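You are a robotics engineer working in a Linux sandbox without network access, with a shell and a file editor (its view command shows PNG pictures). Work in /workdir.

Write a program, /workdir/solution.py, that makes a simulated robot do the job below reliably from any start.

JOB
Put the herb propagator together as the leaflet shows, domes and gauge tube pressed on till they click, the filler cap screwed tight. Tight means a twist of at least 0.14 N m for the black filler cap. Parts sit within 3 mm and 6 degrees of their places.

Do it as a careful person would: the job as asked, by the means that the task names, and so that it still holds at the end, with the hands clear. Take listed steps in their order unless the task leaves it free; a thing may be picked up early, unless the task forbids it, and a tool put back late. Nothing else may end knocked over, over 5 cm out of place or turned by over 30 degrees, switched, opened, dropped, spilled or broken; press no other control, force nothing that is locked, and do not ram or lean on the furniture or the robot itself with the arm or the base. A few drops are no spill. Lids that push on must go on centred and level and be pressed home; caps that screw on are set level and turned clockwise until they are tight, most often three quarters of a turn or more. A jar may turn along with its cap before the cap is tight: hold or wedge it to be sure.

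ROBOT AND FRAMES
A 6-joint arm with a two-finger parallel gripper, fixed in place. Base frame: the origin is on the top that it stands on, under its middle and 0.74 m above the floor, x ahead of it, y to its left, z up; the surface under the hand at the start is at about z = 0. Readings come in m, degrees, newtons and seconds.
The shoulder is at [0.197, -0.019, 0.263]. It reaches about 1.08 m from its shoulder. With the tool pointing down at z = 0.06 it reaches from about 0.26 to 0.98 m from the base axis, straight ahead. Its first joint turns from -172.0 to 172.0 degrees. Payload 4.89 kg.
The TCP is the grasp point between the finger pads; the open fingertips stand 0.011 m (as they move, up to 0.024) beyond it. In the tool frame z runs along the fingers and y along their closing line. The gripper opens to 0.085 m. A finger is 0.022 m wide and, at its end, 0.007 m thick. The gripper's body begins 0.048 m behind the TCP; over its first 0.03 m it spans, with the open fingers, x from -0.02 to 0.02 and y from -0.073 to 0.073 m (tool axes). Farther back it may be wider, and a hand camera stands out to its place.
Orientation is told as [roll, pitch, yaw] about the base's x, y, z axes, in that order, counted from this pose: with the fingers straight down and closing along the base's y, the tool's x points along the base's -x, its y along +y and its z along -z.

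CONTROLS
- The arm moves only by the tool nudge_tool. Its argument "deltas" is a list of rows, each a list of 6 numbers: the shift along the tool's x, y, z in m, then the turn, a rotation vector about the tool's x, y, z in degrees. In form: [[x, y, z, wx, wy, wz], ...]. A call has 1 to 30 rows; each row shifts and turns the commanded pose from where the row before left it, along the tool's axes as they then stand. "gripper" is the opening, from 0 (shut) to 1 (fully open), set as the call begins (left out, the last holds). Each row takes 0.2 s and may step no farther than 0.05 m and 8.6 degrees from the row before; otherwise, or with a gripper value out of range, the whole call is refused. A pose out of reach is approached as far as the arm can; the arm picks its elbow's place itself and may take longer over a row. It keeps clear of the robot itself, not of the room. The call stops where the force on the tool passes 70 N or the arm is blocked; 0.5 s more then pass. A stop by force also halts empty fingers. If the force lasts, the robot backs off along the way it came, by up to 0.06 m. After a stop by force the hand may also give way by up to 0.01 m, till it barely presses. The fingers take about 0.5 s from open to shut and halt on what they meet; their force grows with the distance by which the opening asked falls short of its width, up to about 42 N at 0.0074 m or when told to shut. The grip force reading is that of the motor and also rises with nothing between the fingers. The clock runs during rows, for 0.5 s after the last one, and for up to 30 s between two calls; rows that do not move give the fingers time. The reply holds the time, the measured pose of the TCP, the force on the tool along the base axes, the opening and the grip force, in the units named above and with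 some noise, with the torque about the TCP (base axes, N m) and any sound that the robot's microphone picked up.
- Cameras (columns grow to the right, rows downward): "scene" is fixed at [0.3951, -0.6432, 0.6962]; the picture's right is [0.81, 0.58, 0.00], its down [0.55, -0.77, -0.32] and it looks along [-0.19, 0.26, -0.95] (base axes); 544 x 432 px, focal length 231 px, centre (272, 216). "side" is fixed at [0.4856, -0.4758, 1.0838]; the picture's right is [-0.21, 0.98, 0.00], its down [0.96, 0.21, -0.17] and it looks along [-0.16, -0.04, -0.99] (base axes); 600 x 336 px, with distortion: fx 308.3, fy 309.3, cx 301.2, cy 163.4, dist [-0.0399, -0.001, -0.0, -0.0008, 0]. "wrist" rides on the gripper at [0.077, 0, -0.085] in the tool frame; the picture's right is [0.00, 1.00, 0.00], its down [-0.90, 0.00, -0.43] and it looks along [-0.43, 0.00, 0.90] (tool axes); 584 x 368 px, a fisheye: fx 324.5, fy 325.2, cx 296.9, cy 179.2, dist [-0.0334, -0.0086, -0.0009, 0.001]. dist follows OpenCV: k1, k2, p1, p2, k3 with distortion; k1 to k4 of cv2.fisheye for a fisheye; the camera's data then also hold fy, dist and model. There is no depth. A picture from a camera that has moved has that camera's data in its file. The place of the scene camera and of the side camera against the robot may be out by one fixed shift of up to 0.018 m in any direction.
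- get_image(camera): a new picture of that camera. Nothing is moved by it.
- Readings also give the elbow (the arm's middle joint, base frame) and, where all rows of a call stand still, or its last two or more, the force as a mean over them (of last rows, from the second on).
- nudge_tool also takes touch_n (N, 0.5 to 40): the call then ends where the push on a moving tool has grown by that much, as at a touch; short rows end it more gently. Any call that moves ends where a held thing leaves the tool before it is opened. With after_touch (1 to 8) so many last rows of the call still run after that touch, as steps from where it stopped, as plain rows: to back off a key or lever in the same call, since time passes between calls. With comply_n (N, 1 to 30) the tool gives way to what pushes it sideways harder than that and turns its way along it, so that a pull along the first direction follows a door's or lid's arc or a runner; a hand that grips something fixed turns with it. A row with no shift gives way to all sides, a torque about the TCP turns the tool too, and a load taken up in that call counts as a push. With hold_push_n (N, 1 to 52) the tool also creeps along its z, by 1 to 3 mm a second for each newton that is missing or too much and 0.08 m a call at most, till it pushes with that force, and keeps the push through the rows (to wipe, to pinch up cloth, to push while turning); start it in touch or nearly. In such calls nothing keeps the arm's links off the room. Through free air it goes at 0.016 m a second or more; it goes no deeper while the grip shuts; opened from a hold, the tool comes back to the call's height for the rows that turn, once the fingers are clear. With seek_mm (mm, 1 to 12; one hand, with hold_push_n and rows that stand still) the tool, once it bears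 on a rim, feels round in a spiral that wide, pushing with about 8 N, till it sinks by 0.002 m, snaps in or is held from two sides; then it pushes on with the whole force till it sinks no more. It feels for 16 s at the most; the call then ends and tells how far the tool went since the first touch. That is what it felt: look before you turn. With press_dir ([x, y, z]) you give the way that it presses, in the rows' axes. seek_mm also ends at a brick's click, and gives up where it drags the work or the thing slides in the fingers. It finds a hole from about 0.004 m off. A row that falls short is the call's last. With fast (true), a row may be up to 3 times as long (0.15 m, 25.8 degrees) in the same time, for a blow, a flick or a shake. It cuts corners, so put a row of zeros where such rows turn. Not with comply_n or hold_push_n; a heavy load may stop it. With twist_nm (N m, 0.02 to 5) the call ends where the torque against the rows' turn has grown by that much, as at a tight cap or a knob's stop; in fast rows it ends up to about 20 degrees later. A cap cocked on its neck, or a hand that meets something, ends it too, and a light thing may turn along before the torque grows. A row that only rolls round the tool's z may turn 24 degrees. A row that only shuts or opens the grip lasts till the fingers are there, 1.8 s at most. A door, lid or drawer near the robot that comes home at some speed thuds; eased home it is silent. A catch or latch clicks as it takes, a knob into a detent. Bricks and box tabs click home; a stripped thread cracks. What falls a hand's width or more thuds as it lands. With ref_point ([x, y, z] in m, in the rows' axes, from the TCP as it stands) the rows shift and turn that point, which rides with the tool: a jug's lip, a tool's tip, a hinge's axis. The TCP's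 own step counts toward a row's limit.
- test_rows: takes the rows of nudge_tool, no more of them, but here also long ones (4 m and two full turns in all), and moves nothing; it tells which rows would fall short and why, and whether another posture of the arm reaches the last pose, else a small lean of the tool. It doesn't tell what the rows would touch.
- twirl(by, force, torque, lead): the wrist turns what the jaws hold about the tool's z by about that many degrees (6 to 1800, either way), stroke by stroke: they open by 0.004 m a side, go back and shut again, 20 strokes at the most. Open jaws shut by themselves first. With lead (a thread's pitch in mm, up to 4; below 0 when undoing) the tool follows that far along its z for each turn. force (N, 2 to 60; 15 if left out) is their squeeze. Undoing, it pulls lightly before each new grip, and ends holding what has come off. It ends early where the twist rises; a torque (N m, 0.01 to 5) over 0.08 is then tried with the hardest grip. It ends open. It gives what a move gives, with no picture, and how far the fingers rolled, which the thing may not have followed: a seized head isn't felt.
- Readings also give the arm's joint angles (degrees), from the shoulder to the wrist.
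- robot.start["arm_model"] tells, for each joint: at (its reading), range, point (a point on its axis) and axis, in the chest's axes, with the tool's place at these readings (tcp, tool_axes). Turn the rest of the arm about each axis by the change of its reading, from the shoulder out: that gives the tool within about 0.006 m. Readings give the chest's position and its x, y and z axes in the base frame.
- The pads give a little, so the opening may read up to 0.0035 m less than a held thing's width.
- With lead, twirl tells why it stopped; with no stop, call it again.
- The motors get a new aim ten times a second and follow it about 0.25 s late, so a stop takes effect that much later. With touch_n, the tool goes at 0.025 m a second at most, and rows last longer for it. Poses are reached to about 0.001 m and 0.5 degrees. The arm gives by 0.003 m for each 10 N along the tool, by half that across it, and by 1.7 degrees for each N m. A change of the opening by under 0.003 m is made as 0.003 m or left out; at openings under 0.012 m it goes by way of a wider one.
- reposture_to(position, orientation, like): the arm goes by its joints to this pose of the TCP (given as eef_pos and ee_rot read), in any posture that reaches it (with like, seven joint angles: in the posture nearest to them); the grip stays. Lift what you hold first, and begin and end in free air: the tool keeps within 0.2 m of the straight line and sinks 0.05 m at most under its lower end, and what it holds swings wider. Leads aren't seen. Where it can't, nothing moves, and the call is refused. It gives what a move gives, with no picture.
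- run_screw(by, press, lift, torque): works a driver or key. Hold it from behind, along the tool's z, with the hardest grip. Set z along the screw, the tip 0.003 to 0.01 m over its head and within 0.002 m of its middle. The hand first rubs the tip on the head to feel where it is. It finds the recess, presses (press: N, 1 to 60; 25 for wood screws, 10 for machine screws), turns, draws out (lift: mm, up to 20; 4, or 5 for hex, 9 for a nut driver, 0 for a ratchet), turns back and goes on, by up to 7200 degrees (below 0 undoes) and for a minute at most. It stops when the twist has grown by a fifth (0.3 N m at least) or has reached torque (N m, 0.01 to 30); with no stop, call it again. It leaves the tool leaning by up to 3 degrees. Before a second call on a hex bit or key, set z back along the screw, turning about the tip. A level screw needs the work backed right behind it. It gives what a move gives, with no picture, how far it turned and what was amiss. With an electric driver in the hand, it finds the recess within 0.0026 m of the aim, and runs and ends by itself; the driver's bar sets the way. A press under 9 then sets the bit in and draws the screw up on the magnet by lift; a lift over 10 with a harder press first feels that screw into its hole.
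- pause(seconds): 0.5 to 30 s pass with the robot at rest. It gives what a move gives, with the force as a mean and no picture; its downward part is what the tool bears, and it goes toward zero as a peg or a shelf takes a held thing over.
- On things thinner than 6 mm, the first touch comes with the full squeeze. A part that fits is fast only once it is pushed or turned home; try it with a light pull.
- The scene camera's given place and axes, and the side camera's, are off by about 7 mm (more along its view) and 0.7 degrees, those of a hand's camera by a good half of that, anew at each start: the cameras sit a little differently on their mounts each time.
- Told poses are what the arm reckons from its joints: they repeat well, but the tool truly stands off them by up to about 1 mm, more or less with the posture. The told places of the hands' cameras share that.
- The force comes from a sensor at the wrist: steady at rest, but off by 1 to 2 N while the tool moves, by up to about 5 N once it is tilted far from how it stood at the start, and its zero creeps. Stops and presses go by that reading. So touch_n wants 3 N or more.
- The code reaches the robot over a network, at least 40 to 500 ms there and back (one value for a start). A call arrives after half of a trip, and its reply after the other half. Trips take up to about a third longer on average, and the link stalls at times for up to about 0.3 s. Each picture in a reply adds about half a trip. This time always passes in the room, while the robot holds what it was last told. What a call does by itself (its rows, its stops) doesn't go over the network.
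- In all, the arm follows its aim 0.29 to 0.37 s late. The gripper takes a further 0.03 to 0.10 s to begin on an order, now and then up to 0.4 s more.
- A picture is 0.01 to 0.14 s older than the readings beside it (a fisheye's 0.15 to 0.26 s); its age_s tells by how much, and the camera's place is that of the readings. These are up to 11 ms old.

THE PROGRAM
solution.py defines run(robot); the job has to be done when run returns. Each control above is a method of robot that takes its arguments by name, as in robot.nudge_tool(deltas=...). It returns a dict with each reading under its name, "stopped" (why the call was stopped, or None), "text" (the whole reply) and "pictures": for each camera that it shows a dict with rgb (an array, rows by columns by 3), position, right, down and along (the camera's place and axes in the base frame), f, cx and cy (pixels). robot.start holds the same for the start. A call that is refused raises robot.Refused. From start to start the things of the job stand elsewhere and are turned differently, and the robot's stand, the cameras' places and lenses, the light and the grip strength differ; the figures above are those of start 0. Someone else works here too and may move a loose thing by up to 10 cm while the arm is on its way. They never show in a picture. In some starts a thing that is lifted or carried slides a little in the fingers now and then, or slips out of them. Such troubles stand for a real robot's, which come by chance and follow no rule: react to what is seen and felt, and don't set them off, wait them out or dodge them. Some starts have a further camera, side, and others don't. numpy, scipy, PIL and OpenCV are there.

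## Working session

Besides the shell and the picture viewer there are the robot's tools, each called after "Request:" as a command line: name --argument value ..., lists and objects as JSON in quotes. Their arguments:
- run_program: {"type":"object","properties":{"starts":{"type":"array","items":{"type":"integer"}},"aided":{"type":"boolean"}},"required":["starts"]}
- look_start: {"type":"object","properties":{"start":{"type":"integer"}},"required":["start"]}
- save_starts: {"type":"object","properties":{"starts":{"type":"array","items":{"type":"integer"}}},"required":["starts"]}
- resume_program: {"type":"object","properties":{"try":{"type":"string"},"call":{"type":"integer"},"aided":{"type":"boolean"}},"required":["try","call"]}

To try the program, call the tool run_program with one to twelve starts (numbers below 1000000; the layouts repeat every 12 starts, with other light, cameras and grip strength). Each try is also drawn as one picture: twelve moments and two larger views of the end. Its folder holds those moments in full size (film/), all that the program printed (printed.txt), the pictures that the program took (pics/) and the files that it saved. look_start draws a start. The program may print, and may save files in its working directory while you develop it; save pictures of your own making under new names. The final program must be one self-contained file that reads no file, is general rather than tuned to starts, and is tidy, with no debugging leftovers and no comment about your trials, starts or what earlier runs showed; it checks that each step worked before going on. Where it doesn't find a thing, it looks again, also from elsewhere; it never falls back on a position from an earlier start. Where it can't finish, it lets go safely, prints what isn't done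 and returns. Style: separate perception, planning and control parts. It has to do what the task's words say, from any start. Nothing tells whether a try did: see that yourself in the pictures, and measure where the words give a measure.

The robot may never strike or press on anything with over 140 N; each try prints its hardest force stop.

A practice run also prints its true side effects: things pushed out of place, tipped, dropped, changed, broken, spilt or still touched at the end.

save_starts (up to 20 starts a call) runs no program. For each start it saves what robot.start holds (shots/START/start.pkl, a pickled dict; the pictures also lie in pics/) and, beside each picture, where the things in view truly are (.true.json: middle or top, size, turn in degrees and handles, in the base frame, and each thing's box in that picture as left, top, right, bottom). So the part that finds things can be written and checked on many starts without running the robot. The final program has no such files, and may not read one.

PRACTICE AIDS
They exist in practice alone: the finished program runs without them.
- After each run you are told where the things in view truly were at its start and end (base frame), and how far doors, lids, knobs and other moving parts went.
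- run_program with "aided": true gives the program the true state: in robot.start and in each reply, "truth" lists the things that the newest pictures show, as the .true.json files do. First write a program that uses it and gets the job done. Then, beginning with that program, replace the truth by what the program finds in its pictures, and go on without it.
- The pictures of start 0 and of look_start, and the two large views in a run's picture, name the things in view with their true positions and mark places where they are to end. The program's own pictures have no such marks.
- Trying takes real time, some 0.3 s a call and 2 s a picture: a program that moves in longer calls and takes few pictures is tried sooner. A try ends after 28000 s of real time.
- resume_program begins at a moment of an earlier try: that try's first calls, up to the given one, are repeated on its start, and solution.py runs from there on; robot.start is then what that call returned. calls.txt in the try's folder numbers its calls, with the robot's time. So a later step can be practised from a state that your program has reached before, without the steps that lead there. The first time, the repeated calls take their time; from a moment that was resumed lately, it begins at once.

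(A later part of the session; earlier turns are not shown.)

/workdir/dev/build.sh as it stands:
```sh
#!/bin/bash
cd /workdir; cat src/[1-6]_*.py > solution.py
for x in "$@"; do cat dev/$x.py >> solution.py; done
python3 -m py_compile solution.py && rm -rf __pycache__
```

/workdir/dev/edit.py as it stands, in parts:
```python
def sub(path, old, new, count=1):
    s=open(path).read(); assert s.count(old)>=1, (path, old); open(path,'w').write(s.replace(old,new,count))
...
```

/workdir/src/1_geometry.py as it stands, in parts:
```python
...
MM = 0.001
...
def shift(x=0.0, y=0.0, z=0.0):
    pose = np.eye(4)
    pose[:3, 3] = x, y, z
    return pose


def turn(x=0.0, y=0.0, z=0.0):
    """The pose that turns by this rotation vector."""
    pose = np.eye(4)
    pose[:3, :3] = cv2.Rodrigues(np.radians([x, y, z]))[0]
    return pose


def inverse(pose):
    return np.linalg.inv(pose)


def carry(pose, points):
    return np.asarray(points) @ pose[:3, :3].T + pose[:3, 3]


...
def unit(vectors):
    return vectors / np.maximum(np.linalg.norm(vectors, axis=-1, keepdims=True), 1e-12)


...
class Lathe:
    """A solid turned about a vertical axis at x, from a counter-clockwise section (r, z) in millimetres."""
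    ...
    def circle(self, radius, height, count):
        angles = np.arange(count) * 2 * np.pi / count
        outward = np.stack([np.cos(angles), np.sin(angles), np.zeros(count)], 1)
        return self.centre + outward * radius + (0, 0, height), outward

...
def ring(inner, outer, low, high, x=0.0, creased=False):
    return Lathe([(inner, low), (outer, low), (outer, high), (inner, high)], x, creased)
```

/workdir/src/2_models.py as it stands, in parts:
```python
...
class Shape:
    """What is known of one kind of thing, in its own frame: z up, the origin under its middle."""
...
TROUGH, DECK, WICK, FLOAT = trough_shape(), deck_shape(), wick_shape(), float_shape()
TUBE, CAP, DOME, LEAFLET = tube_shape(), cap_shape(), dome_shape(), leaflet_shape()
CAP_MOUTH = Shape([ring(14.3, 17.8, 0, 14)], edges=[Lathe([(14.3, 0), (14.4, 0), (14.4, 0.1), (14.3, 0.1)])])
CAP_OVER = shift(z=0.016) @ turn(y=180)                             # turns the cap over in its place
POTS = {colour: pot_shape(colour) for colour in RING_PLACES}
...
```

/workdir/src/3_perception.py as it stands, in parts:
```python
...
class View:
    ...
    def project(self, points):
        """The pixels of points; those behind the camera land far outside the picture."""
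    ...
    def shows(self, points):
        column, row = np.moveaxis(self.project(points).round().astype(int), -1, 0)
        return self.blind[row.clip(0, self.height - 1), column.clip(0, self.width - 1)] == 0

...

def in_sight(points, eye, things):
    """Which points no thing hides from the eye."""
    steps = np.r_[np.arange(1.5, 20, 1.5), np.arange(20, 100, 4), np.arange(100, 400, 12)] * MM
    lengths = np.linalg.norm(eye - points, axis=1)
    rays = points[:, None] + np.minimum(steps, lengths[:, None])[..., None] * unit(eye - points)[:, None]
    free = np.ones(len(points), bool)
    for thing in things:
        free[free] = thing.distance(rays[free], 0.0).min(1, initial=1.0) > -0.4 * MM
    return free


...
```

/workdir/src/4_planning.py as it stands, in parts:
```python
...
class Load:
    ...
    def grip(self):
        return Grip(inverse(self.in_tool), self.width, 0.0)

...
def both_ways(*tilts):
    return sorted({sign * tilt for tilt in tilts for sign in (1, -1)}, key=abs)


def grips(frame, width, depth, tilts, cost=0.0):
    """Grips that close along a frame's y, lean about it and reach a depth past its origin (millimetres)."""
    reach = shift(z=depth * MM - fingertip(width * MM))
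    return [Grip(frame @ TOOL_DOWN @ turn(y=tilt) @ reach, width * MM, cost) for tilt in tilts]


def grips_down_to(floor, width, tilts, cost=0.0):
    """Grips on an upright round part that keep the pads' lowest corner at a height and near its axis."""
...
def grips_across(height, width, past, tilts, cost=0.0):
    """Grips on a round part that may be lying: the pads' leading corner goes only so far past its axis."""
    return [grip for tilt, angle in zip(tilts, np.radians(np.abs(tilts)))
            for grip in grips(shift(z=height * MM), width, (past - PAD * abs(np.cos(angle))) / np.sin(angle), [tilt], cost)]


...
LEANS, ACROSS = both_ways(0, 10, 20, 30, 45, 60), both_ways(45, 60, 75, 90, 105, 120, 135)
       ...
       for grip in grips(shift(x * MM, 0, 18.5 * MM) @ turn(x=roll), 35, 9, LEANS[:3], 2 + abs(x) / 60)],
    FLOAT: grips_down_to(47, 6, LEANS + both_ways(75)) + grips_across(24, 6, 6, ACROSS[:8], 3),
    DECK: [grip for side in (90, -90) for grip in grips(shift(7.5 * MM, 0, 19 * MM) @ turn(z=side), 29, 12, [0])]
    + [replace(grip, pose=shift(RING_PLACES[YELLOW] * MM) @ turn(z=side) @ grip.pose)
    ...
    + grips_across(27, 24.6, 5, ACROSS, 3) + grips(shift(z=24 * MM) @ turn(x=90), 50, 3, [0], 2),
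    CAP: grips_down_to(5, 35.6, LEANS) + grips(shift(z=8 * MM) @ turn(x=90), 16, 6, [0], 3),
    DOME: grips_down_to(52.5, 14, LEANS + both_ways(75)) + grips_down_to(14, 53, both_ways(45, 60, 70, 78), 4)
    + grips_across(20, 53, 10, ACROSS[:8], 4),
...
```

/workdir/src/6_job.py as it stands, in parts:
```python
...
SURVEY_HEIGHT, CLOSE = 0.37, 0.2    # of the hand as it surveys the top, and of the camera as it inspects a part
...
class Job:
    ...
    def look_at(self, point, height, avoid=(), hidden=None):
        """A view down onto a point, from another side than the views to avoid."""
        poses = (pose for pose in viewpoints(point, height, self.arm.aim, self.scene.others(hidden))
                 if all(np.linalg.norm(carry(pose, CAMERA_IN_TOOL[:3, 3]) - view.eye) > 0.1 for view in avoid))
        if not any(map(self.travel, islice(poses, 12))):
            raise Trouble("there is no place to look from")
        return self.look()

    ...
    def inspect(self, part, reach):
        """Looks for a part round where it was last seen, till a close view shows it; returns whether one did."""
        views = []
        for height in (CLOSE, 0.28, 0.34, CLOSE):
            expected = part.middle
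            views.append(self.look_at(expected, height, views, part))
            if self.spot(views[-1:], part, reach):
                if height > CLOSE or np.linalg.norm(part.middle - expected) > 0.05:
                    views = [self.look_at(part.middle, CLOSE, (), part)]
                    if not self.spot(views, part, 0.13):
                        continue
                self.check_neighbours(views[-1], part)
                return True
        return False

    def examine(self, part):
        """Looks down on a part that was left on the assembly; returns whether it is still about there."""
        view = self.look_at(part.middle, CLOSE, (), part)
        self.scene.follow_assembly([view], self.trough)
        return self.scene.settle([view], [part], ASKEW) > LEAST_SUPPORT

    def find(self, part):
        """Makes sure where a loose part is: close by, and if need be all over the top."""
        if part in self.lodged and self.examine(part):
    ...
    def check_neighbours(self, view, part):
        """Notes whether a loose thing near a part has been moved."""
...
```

```bash
cd /workdir && cat dev/debug.py dev/drop.py dev/d1.py dev/d2.py dev/lib.py dev/dig.sh dev/sec.sh dev/feas.py dev/edit.py; ls runs | tail -8; df -h /workdir | tail -1
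```

```text
# ---- debugging
import pickle, time, traceback
np.set_printoptions(precision=2, suppress=True, linewidth=200)
def fmt(p):
    return 'None' if p is None else '(%.1f %.1f %.1f | h%.1f lean%.1f)' % (*(p[:3, 3] * 1000), heading(p[:3, 0]), min(lean(p), 180 - lean(p)))
def dd(a, b): return difference(a, b) * [1e3, 1e3, 1e3, 1, 1, 1]
LOG = open('log.txt', 'w'); DBG = {'n': 0, 'truth': [], 'calls': 0}; T0 = time.time()
def log(*a): print(*a, file=LOG, flush=True)
_print = print
def print(*a, **k):
    _print(*a, **k)
    if 'file' not in k: _print('!!!', *a, file=LOG, flush=True)
def wrap(owner, name):
    def deco(f):
        old = getattr(owner, name); setattr(owner, name, lambda *a, **k: f(old, *a, **k))
    return deco
KEY = {TROUGH: 'trough', DECK: 'deck', WICK: 'wick', FLOAT: 'float', TUBE: 'tube', CAP: 'cap', DOME: 'dome', POTS[ORANGE]: 'orange', POTS[YELLOW]: 'yellow', POTS[BLUE]: 'blue'}
SHAPES = {**{v: k for k, v in KEY.items()}, 'leaflet': LEAFLET, 'stand': STAND[0].shape, 'pole': STAND[1].shape, 'wall': WALL}
def err(thing):
    c = [t for t in DBG['truth'] if KEY.get(thing.shape, '?') in t['name']]
    if not c or thing.pose is None: return ''
    t = min(c, key=lambda t: np.linalg.norm(thing.middle - t['centre']))
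    return 'err[%.1f %.1f %.1f] tilt%s' % (*(thing.middle - t['centre']) * 1000, t['tilt'])
@wrap(Job, 'look')
def _(old, self):
    if self.load: self.load.thing.pose = self.arm.pose @ self.load.in_tool
    r = self.arm.robot.get_image(camera='wrist'); pic = r['pictures']['wrist']; DBG['truth'] = r.get('truth', [])
    DBG['n'] += 1; names = {v: k for k, v in SHAPES.items()}
    d = {'pic': {**pic, 'rgb': None}, 'png': cv2.imencode('.png', pic['rgb'][:, :, ::-1])[1], 'tool': self.arm.pose, 'width': self.arm.width, 'mount': self.scene.mount, 'truth': DBG['truth'],
         'things': [(t.name, names[t.shape], t.pose, t in self.scene.assembly) for t in self.scene.things], 'load': self.load and (self.load.thing.name, self.load.in_tool)}
    pickle.dump(d, open('v%03d.pkl' % DBG['n'], 'wb'))
    log('  look', DBG['n'], fmt(self.arm.pose), 'call', DBG['calls'], 't%.0f' % self.arm.reply['t'], 'real%.0f' % (time.time() - T0)); DBG['calls'] += 1
    if self.load and DBG['truth'] and DBG['grasped'] is not None:
        th = Thing('', self.load.thing.shape, self.arm.pose @ DBG['grasped']); c = [t for t in DBG['truth'] if KEY[th.shape] in t['name']]
        if c:
            t = min(c, key=lambda t: np.linalg.norm(th.middle - t['centre']))
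            log('    INHAND', self.load.thing.name, 'moved(tool)', ((t['centre'] - th.middle) @ self.arm.pose[:3, :3] * 1000).round(1), 'tilt %d vs %.0f' % (t['tilt'], lean(th.pose)), 'w%.1f' % (1000 * self.arm.width))
    return View(pic, self.scene.mount, self.arm.width)
@wrap(Arm, 'note')
def _(old, self, reply):
    old(self, reply); DBG['calls'] += reply is not self.robot.start
    if reply.get('stopped') or reply.get('heard'): log('    stop:', str(reply.get('stopped')).replace('stopped in ', '').replace('the force on the tool changed', 'touch')[:45], '| heard', reply.get('heard'), fmt(self.pose), reply['contact_force'], 'w%.1f' % (1000 * self.width))
@wrap(Scene, 'fit')
def _(old, self, *a):
    r = old(self, *a); DBG['fits'].append('%.2f' % r); return r
@wrap(Scene, 'settle')
def _(old, self, view, things, guesses, tool=None):
    DBG['fits'] = []; before = things[0].pose; r = old(self, view, things, guesses, tool)
    f = shift(*carry(before, things[0].shape.middle)); d = dd(f, things[0].pose @ inverse(before) @ f)
    log('    fit', things[0].name.replace(' of the', ''), len(things), '/'.join(DBG['fits']), '>%.2f' % r, ' '.join('%.1f' % x for x in (d if tool is not None or guesses is ASKEW else d[[0, 1, 5]])), err(things[0])); return r
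@wrap(Scene, 'search')
def _(old, self, views, part, attitudes, reach=np.inf):
    t = time.time(); r = old(self, views, part, attitudes, reach)
    log('    search', part.name, '%.2f' % r[0], fmt(r[1]), err(Thing('', part.shape, r[1])), '%.1fs' % (time.time() - t)); return r
@wrap(Scene, 'calibrate')
def _(old, self, *a):
    r = old(self, *a); log('  calibrate %.2f' % r, dd(np.eye(4), self.mount), fmt(a[2].pose), err(a[2])); return r
@wrap(Job, 'grasp')
def _(old, self, site, grip, tool):
    part = site.part; DBG['grasped'] = None; log('  grasp', part.name, GRIPS[part.shape].index(grip), fmt(tool), 'gap%.1f' % (1000 * site.gap(tool, grip.width))); old(self, site, grip, tool); log('    width %.1f' % (1000 * self.arm.width)); DBG['grasped'] = self.load.in_tool
@wrap(Job, 'lower')
def _(old, self, goal):
    old(self, goal); log('    bears at %.1f' % (1000 * self.height_over(goal)))
@wrap(Arm, 'press')
def _(old, self, force, **k):
    p = self.pose; old(self, force, **k); log('    press', force, k, ((self.pose - p)[:3, 3] * 1000), self.reply.get('mean force'))
@wrap(Arm, 'twirl')
def _(old, self, *a):
    r = old(self, *a); log('    twirl', r, fmt(self.pose)); return r
@wrap(Job, 'install')
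def _(old, self, step):
    log('==', step.part.name, 'call', DBG['calls']); old(self, step)
@wrap(Arm, 'allows')
def _(old, self, poses):
    r = old(self, poses); DBG['calls'] += 1
    if not r: log('    NOT ALLOWED', fmt(poses[-1]))
    return r

# ---- drop harness
ATTEMPTS = 7
DROP = {'job': None, 'done': set(), 'rng': None}
MODES = {0: 'lift', 1: 'seat', 2: 'mid'}
def drop_now(job, tilt):
    arm, rng = job.arm, DROP['rng']; part = job.load.thing
    if tilt:
        c = shift(*carry(arm.pose @ job.load.in_tool, part.shape.middle)); a = rng.uniform(0, 6.28)
        to = c @ turn(tilt * np.cos(a), tilt * np.sin(a)) @ inverse(c) @ arm.aim
        if robot_gap([to], job.load.width, job.obstacles()) > 0.003: arm.move(to)
    log('  DROP', part.name, 'tilt%.0f' % tilt, fmt(arm.pose @ job.load.in_tool), 'call', DBG['calls'])
    arm.send([arm.aim] * 4, gripper=min(1, (job.load.width + 0.012) / FULL_OPENING))
    r = arm.robot.get_image(camera='scene'); DBG['calls'] += 1
    c = [t for t in r.get('truth', []) if KEY[part.shape] in t['name']]; here = carry(arm.pose @ job.load.in_tool, part.shape.middle)
    if c:
        t = min(c, key=lambda t: np.linalg.norm(here[:2] - t['centre'][:2])); log('!!! LANDED', part.name, 'off%.0f' % (1000 * np.linalg.norm(here[:2] - t['centre'][:2])), 'z%.0f' % (1000 * t['centre'][2]), 'tilt', t['tilt'])
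    if arm.aim[2, 3] - fingertip(0) > (c and t['centre'][2] + t['size'][2] / 2 + .005 or 0): arm.set_fingers(0)
    raise Trouble('dropped')
@wrap(Job, 'line_up')
def _(old, self, step):
    name = step.part.name
    if DROP['rng'] is None:
        seed = int(abs(self.arm.robot.start['eef_pos'][0]) * 1e4); DROP['rng'] = np.random.default_rng(seed)
    if name in DROP['done'] or not any(k in name for k in DROP_PARTS): return old(self, step)
    DROP['done'].add(name); rng = DROP['rng']; mode = rng.choice(DROP_MODES); small = step.part.shape not in (WICK, DECK)
    log('  MODE', mode)
    if mode == 'seat':
        self.carry_to(self.seat(step), step.clear); self.aim_at_seat(step, [])
        self.arm.move(shift(z=rng.uniform(step.near, step.clear) - self.height_over(step.goal)) @ self.arm.aim); drop_now(self, 0)
    hold = replace(self.seat(step), margin=0.0).hold(self.load.grip)
    legs = next(ways(self.arm.aim, shift(z=step.clear) @ hold[1], self.load.width, self.obstacles(), self.load)); poses = [*chain(*legs)]
    n = min(len(poses), len(legs[0]) + 1) if mode == 'lift' else rng.integers(len(legs[0]), len(poses) + 1)
    self.arm.follow([poses[:n]]); drop_now(self, rng.uniform(*DROP_TILT) if small else 0)
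@wrap(Job, 'install')
def _(old, self, step):
    try: old(self, step)
    except Trouble as t:
        log('!!! FAILED', step.part.name); self.give_up(step)
        if step.part.shape is DECK: raise
DROP_PARTS, DROP_MODES, DROP_TILT = ('',), ('lift',), (0, 35)
DROP_PARTS, DROP_MODES, DROP_TILT = ('',), ('seat',), (0, 35)
import glob,pickle,json,os,time,sys
for _f in sorted(glob.glob('/workdir/src/[1-6]_*.py')): exec(compile(open(_f).read(),_f,'exec'))
np.set_printoptions(precision=4,suppress=True,linewidth=160)
PAL=np.array([[150,190,220],[255,255,255],[30,30,30],[0,150,0],[255,60,0],[0,255,255],[0,110,255],[0,0,220],[90,90,90]],np.uint8)
def loadpic(f):
    p=json.load(open(f[:-4]+'.json')); p['rgb']=cv2.imread(f)[:,:,::-1].copy(); return p
def overlay(view,things,others=None,sc=2,blind=False):
    im=cv2.resize(view.picture['rgb'][:,:,::-1],None,fx=sc,fy=sc,interpolation=cv2.INTER_CUBIC)
    if blind:
        c,_=cv2.findContours(cv2.resize(view.blind,None,fx=sc,fy=sc),cv2.RETR_LIST,cv2.CHAIN_APPROX_SIMPLE); cv2.drawContours(im,c,-1,(255,255,0),1)
    for t in things:
        tr=Trace(view,t,things if others is None else others,2)
        for u in view.project(tr.points): cv2.circle(im,tuple((((u+0.5)*sc-0.5)*16).astype(int).tolist()),14,(255,0,255),-1,cv2.LINE_AA,4)
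    return im
KINDS={'green herb trough':TROUGH,'cream pot deck':DECK,'felt wick bar':WICK,'red float':FLOAT,'clear gauge tube':TUBE,'black filler cap':CAP,'clear dome':DOME,'orange basil pot':POTS[ORANGE],'yellow thyme pot':POTS[YELLOW],'blue mint pot':POTS[BLUE]}
def truth(s):
    T={(t['name'],tuple(np.round(t['centre'],2))):t for k in range(s%12,40,12) for f in glob.glob(f'/workdir/shots/{k}/pics/*.true.json') for t in json.load(open(f))['things']}
    out=[]
    for t in T.values():
        if not any(o['name']==t['name'] and np.linalg.norm(np.subtract(o['centre'],t['centre']))<0.02 for o in out): out.append(t)
    return out
LEAF={0:(-.065,-.505,92),1:(.52,-.563,-180),2:(-.211,.619,91),3:(-.064,-.47,90),4:(.515,-.437,175),6:(.52,-.564,-180),7:(-.048,-.51,96),8:(-.082,-.678,132),9:(-.064,-.52,90),10:(-.025,-.465,89),11:(-.06,-.471,92)}
def LV(f,mount=np.eye(4)):
    d=pickle.load(open(f,'rb')); return View(d['pic'],mount,d['width'])
def miss(thing,s):
    if thing.pose is None: return None
    if thing.shape is LEAFLET:
        if s%12 not in LEAF: return 0
        return 1000*np.linalg.norm(carry(thing.pose,(-.094,0,0))[:2]-LEAF[s%12][:2])
    return 1000*min(np.linalg.norm(thing.middle[:2]-t['centre'][:2]) for t in truth(s) if KINDS.get(t['name']) is thing.shape)
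SHAPES={'trough':TROUGH,'deck':DECK,'wick':WICK,'float':FLOAT,'tube':TUBE,'cap':CAP,'dome':DOME,'orange':POTS[ORANGE],'yellow':POTS[YELLOW],'blue':POTS[BLUE],'leaflet':LEAFLET,'stand':STAND[0].shape,'pole':STAND[1].shape,'wall':WALL}
def state(run,n):
    """view, scene, {name:thing}, raw dict of a logged look"""
    d=pickle.load(open(f'/workdir/runs/{run}/v{n:03d}.pkl','rb')); d['pic']['rgb']=cv2.imdecode(d['png'],1)[:,:,::-1].copy()
    sc=Scene(); sc.mount=d['mount']; sc.things=[Thing(n,SHAPES[s],p) for n,s,p,a in d['things']]; T={t.name:t for t in sc.things}
    B={s.part.name:s.base.name for s in leaflet_steps(T['trough'])}; sc.assembly={t:T.get(B.get(t.name)) for t,x in zip(sc.things,d['things']) if x[3]}
    if d['load']: T[d['load'][0]].pose=d['tool']@d['load'][1]
    return View(d['pic'],d['mount'],d['width']),sc,T,d
def fmt(p): return 'None' if p is None else '(%.1f %.1f %.1f | h%.1f lean%.1f)' % (*(p[:3, 3] * 1000), heading(p[:3, 0]), min(lean(p), 180 - lean(p)))
def layout(l):
    P=pickle.load(open(f'/workdir/dev/lay{l}.pkl','rb')); sc=Scene(); tr=Thing('trough',TROUGH,P['trough']); steps=leaflet_steps(tr)
    sc.things+=[tr,Thing('leaflet',LEAFLET,P['leaflet']),Thing('wall',WALL,P['leaflet'])]+[s.part for s in steps]
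    for s in steps: s.part.pose=P[s.part.name]
    return sc,steps
#!/bin/bash
# dig.sh runs... : bearing heights, presses and troubles per part
for r in "$@"; do echo -n "$(basename $r): "; grep "^==\|bears\|press\|!!!" $r/log.txt | sed -e 's/ call.*//' -e 's/    bears at //' -e 's/    press \([0-9]*\) .*/P\1/' -e 's/== dome of the \(.\).*/|d\1/' -e 's/== \(...\).*/|\1/' -e 's/!!! LANDED .* off/<off/' -e 's/!!! FAILED.*/FAILED/' -e '/dropped/d' -e 's/!!! [^:]*: \(.\{0,30\}\).*/[\1]/' -e 's/!!! The prop.*/OK/' -e '/P20/d' | tr '\n' ' ' | cut -c1-1500; echo; done
#!/bin/bash
awk -v p="== $2" 'index($0,"==")==1{on=index($0,p)==1} on' /workdir/runs/$1/log.txt | sed -e 's/stop: row [0-9]*: touch by as much as was asked; the co | heard/T/' -e 's/dome of the/dome/' -e 's/  */ /g' -e 's/ real[0-9]*//' | cut -c1-140
exec(open('dev/lib.py').read())
def plan_route(*a): return next(routes(*a),None)
def show(a,b,tr):
    g,tool=tr; pl=b.hold(g)[1]; p=a.part
    ok=plan_route(tool,shift(z=.05)@pl,g.width,a.obstacles,Load(p,inverse(tool)@a.pose,g.width)) is not None
    return '#%d %d°%.0f>%d°%.0f%s'%(GRIPS[p.shape].index(g),round(lean(tool@TOOL_DOWN)),1000*a.gap(tool,g.width),round(lean(pl@TOOL_DOWN)),1000*b.gap(pl,g.width),'' if ok else ' NOROUTE')
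for l in map(int,sys.argv[1:]):
    sc,steps=layout(l); out='%2d'%l; t=time.time(); s={7:19}.get(l,l)
    P0=np.array([x.part.middle[:2] for x in steps]); bareness=lambda pl,sp,r: float(np.linalg.norm(P0-sp,axis=1).min()<.15); home=shift(*steps[0].base.middle[:2],.25)@turn(z=heading(steps[0].base.middle))@TOOL_DOWN
    for st in steps:
        p=st.part; ob=sc.others(p); a,b=Site(p,p.pose,ob),Site(p,st.goal,ob,True,True); tr=plan_transfer(a,b); out+=' | '+p.name[:4]
        v=next((v for v in islice(viewpoints(p.middle,.2,home,ob),12) if plan_route(home,v,.085,sc.others())),None)
        if v is None: out+=' NOVIEW'
        if tr is None:
            so=plan_stopover(a,b,list(islice(free_spots([],p.middle,p.shape.radius+.04,ob),0,36,4)))
            if so is None: out+=' NONE(p%d,g%d)'%(sum(bool(a.hold(g)) for g in GRIPS[p.shape]),sum(bool(b.hold(g)) for g in GRIPS[p.shape]))
            else:
                c=replace(a,pose=so.pose); tr=plan_transfer(a,so); out+=show(a,so,tr)+' VIA '+show(c,b,plan_transfer(c,b))
        else: out+=show(a,b,tr)
        if tr and plan_route(home,standing_back(tr[1]),min(.085,tr[0].width+.018),sc.others()) is None: out+=' NOWAYTOPICK'
        p.pose=st.goal
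    print(out,'%.0fs'%(time.time()-t))
def sub(path, old, new, count=1):
    s=open(path).read(); assert s.count(old)>=1, (path, old); open(path,'w').write(s.replace(old,new,count))
G='/workdir/src/1_geometry.py'; M='/workdir/src/2_models.py'; C='/workdir/src/5_control.py'; J='/workdir/src/6_job.py'; P='/workdir/src/3_perception.py'; L='/workdir/src/4_planning.py'
027_start39
027_start41
027_start43
027_start44
028_start10
028_start9
029_start10
029_start9
/dev/vda        252G  3.9G   78G   5% /
```

```bash
cd /workdir && cat > /tmp/e.py <<'EOF'
from edit import *
sub(M, '''CAP_MOUTH = Shape([ring(14.3, 17.8, 0, 14)], edges=[Lathe([(14.3, 0), (14.4, 0), (14.4, 0.1), (14.3, 0.1)])])
''', '')
sub(P, '''def in_sight(points, eye, things):''', '''def cap_pose_by_mouth(view, pose):
    """The cap's pose, turned over if need be: its open face is dark within the rim. None if no face shows."""
    facing = unit(carry(inverse(pose), view.eye) - CAP.middle)[2]
    if abs(facing) < 0.3:
        return None
    circles = [carry(pose, CAP.solids[0].circle(radius * MM, 0.016 * (facing > 0), 24)[0]) for radius in (12.5, 16)]
    tones = cv2.remap(view.tones, np.float32(view.project(circles)), None, cv2.INTER_LINEAR)
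    within, rim = np.median(tones[..., 0], 1)
    return pose @ CAP_OVER if (within < 0.55 * rim) == (facing > 0) else pose


def in_sight(points, eye, things):''')
sub(L, '''    FLOAT: grips_down_to(47, 6, LEANS + both_ways(75)) + grips_across(24, 6, 6, ACROSS[:8], 3),''',
'''    FLOAT: grips_down_to(47, 6, LEANS + both_ways(75)) + grips_across(24, 6, 6, ACROSS[:8], 3)
    + [replace(grip, rough=True) for grip in grips(shift(z=7.4 * MM) @ turn(x=90), 14.8, -4.5, [0], 4)],''')
sub(L, '''    CAP: grips_down_to(5, 35.6, LEANS) + grips(shift(z=8 * MM) @ turn(x=90), 16, 6, [0], 3),''',
'''    CAP: grips_down_to(5, 35.6, LEANS) + grips(shift(z=8 * MM) @ turn(x=90), 16, 6, [0], 3)
    + [replace(grip, pose=CAP_OVER @ grip.pose) for grip in grips_down_to(5, 35.6, both_ways(30, 45, 60), 1)],''')
sub(J, '''                self.check_neighbours(views[-1], part)
                return True
        return False
''', '''                self.check_neighbours(views[-1], part)
                if part.shape is CAP and part in self.fallen:
                    self.find_mouth(part, views[-1:])
                return True
        return False

    def find_mouth(self, cap, views):
        """Looks at a fallen cap from further sides till one of its faces shows which way round it lies."""
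        while (pose := cap_pose_by_mouth(views[-1], cap.pose)) is None:
            views.append(self.look_at(cap.middle, CLOSE, views, cap))
        cap.pose = pose
''')
EOF
PYTHONPATH=dev python3 /tmp/e.py && dev/build.sh debug && echo ok; grep -n "cap" runs/029_start9/log.txt | head -30
```

```text
ok
20:    search filler cap 0.85 (304.3 -226.6 0.0 | h0.0 lean0.0) err[1.3 0.4 0.0] tilt0 0.1s
80:    fit filler cap 1 0.91 >0.91 -0.5 -0.3 -0.0 err[0.8 0.1 0.0] tilt0
171:    fit filler cap 1 0.90 >0.90 -0.5 0.1 -0.0 err[0.2 0.2 0.0] tilt0
209:    fit filler cap 1 0.81 >0.81 0.6 -0.8 0.0 err[0.9 2.4 0.0] tilt0
239:== filler cap call 261
241:    search filler cap 0.89 (303.5 -229.3 0.0 | h-0.0 lean0.0) err[0.5 0.7 0.0] tilt0 0.1s
244:  grasp filler cap 0 (303.5 -229.3 28.2 | h120.0 lean0.0) gap5.0
246:    fit filler cap 1 0.92 >0.92 -0.0 -0.1 -0.0 err[0.5 0.7 0.0] tilt0
248:    fit filler cap 1 0.91 >0.91 -0.0 0.0 -0.0 err[0.5 0.7 0.0] tilt0
250:    fit filler cap 1 0.90 >0.90 0.3 0.0 0.0 err[0.3 -0.1 0.0] tilt0
253:  DROP filler cap tilt10 (312.7 -269.8 90.8 | h-1.2 lean9.6) call 276
255:!!! LANDED filler cap off1 z18 tilt 90
256:!!! filler cap: dropped
258:    search filler cap 0.79 (313.9 -278.2 17.8 | h92.8 lean90.0) err[1.6 -0.2 -0.2] tilt90 0.2s
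263:  grasp filler cap 11 (313.6 -270.2 36.3 | h-177.2 lean0.0) gap11.8
265:    fit filler cap 1 0.43/0.58 >0.43 0.1 -0.2 0.0 err[1.7 -0.4 -0.2] tilt90
267:    fit filler cap 1 0.43/0.80 >0.65 0.5 -0.0 2.9 err[2.1 -0.4 -0.2] tilt90
269:    fit filler cap 1 0.52/0.57 >0.52 -0.2 0.0 -0.0 err[2.0 0.4 -0.2] tilt92
274:    search filler cap 0.85 (413.8 -163.6 17.8 | h0.0 lean90.0) err[0.8 0.4 -0.2] tilt90 0.1s
276:  grasp filler cap 8 (443.0 -163.6 27.9 | h-180.0 lean45.0) gap4.2
278:    fit filler cap 1 0.61/0.78 >0.63 -0.9 0.4 -0.3 err[-0.1 0.8 -0.2] tilt90
280:    fit filler cap 1 0.57/0.59 >0.57 0.3 -0.4 0.0 err[0.2 0.4 -0.2] tilt90
282:    fit filler cap 1 0.45/0.43 >0.45 0.2 0.1 0.0 err[0.4 0.1 -0.2] tilt89
285:    INHAND filler cap moved(tool) [ 0.2 -0.9 -0.2] tilt 179 vs 0 w36.0
286:    fit filler cap 1 0.25/0.35/0.77/0.83 >0.53 0.1 -0.1 -0.1 2.2 0.7 0.1 err[1.1 -0.1 -0.1] tilt179
291:    INHAND filler cap moved(tool) [ 0.9 -0.9 -0. ] tilt 178 vs 2 w36.0
292:    fit filler cap 1 0.74/0.70 >0.74 -0.0 -0.0 0.2 0.0 -0.0 -0.0 err[1.1 -0.5 0.7] tilt178
313:!!! filler cap: it does not go into its seat
317:    search filler cap 0.76 (181.1 -760.0 0.0 | h-0.0 lean0.0)  0.2s
319:  grasp filler cap 0 (181.1 -760.0 28.2 | h90.0 lean0.0) gap5.0
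```

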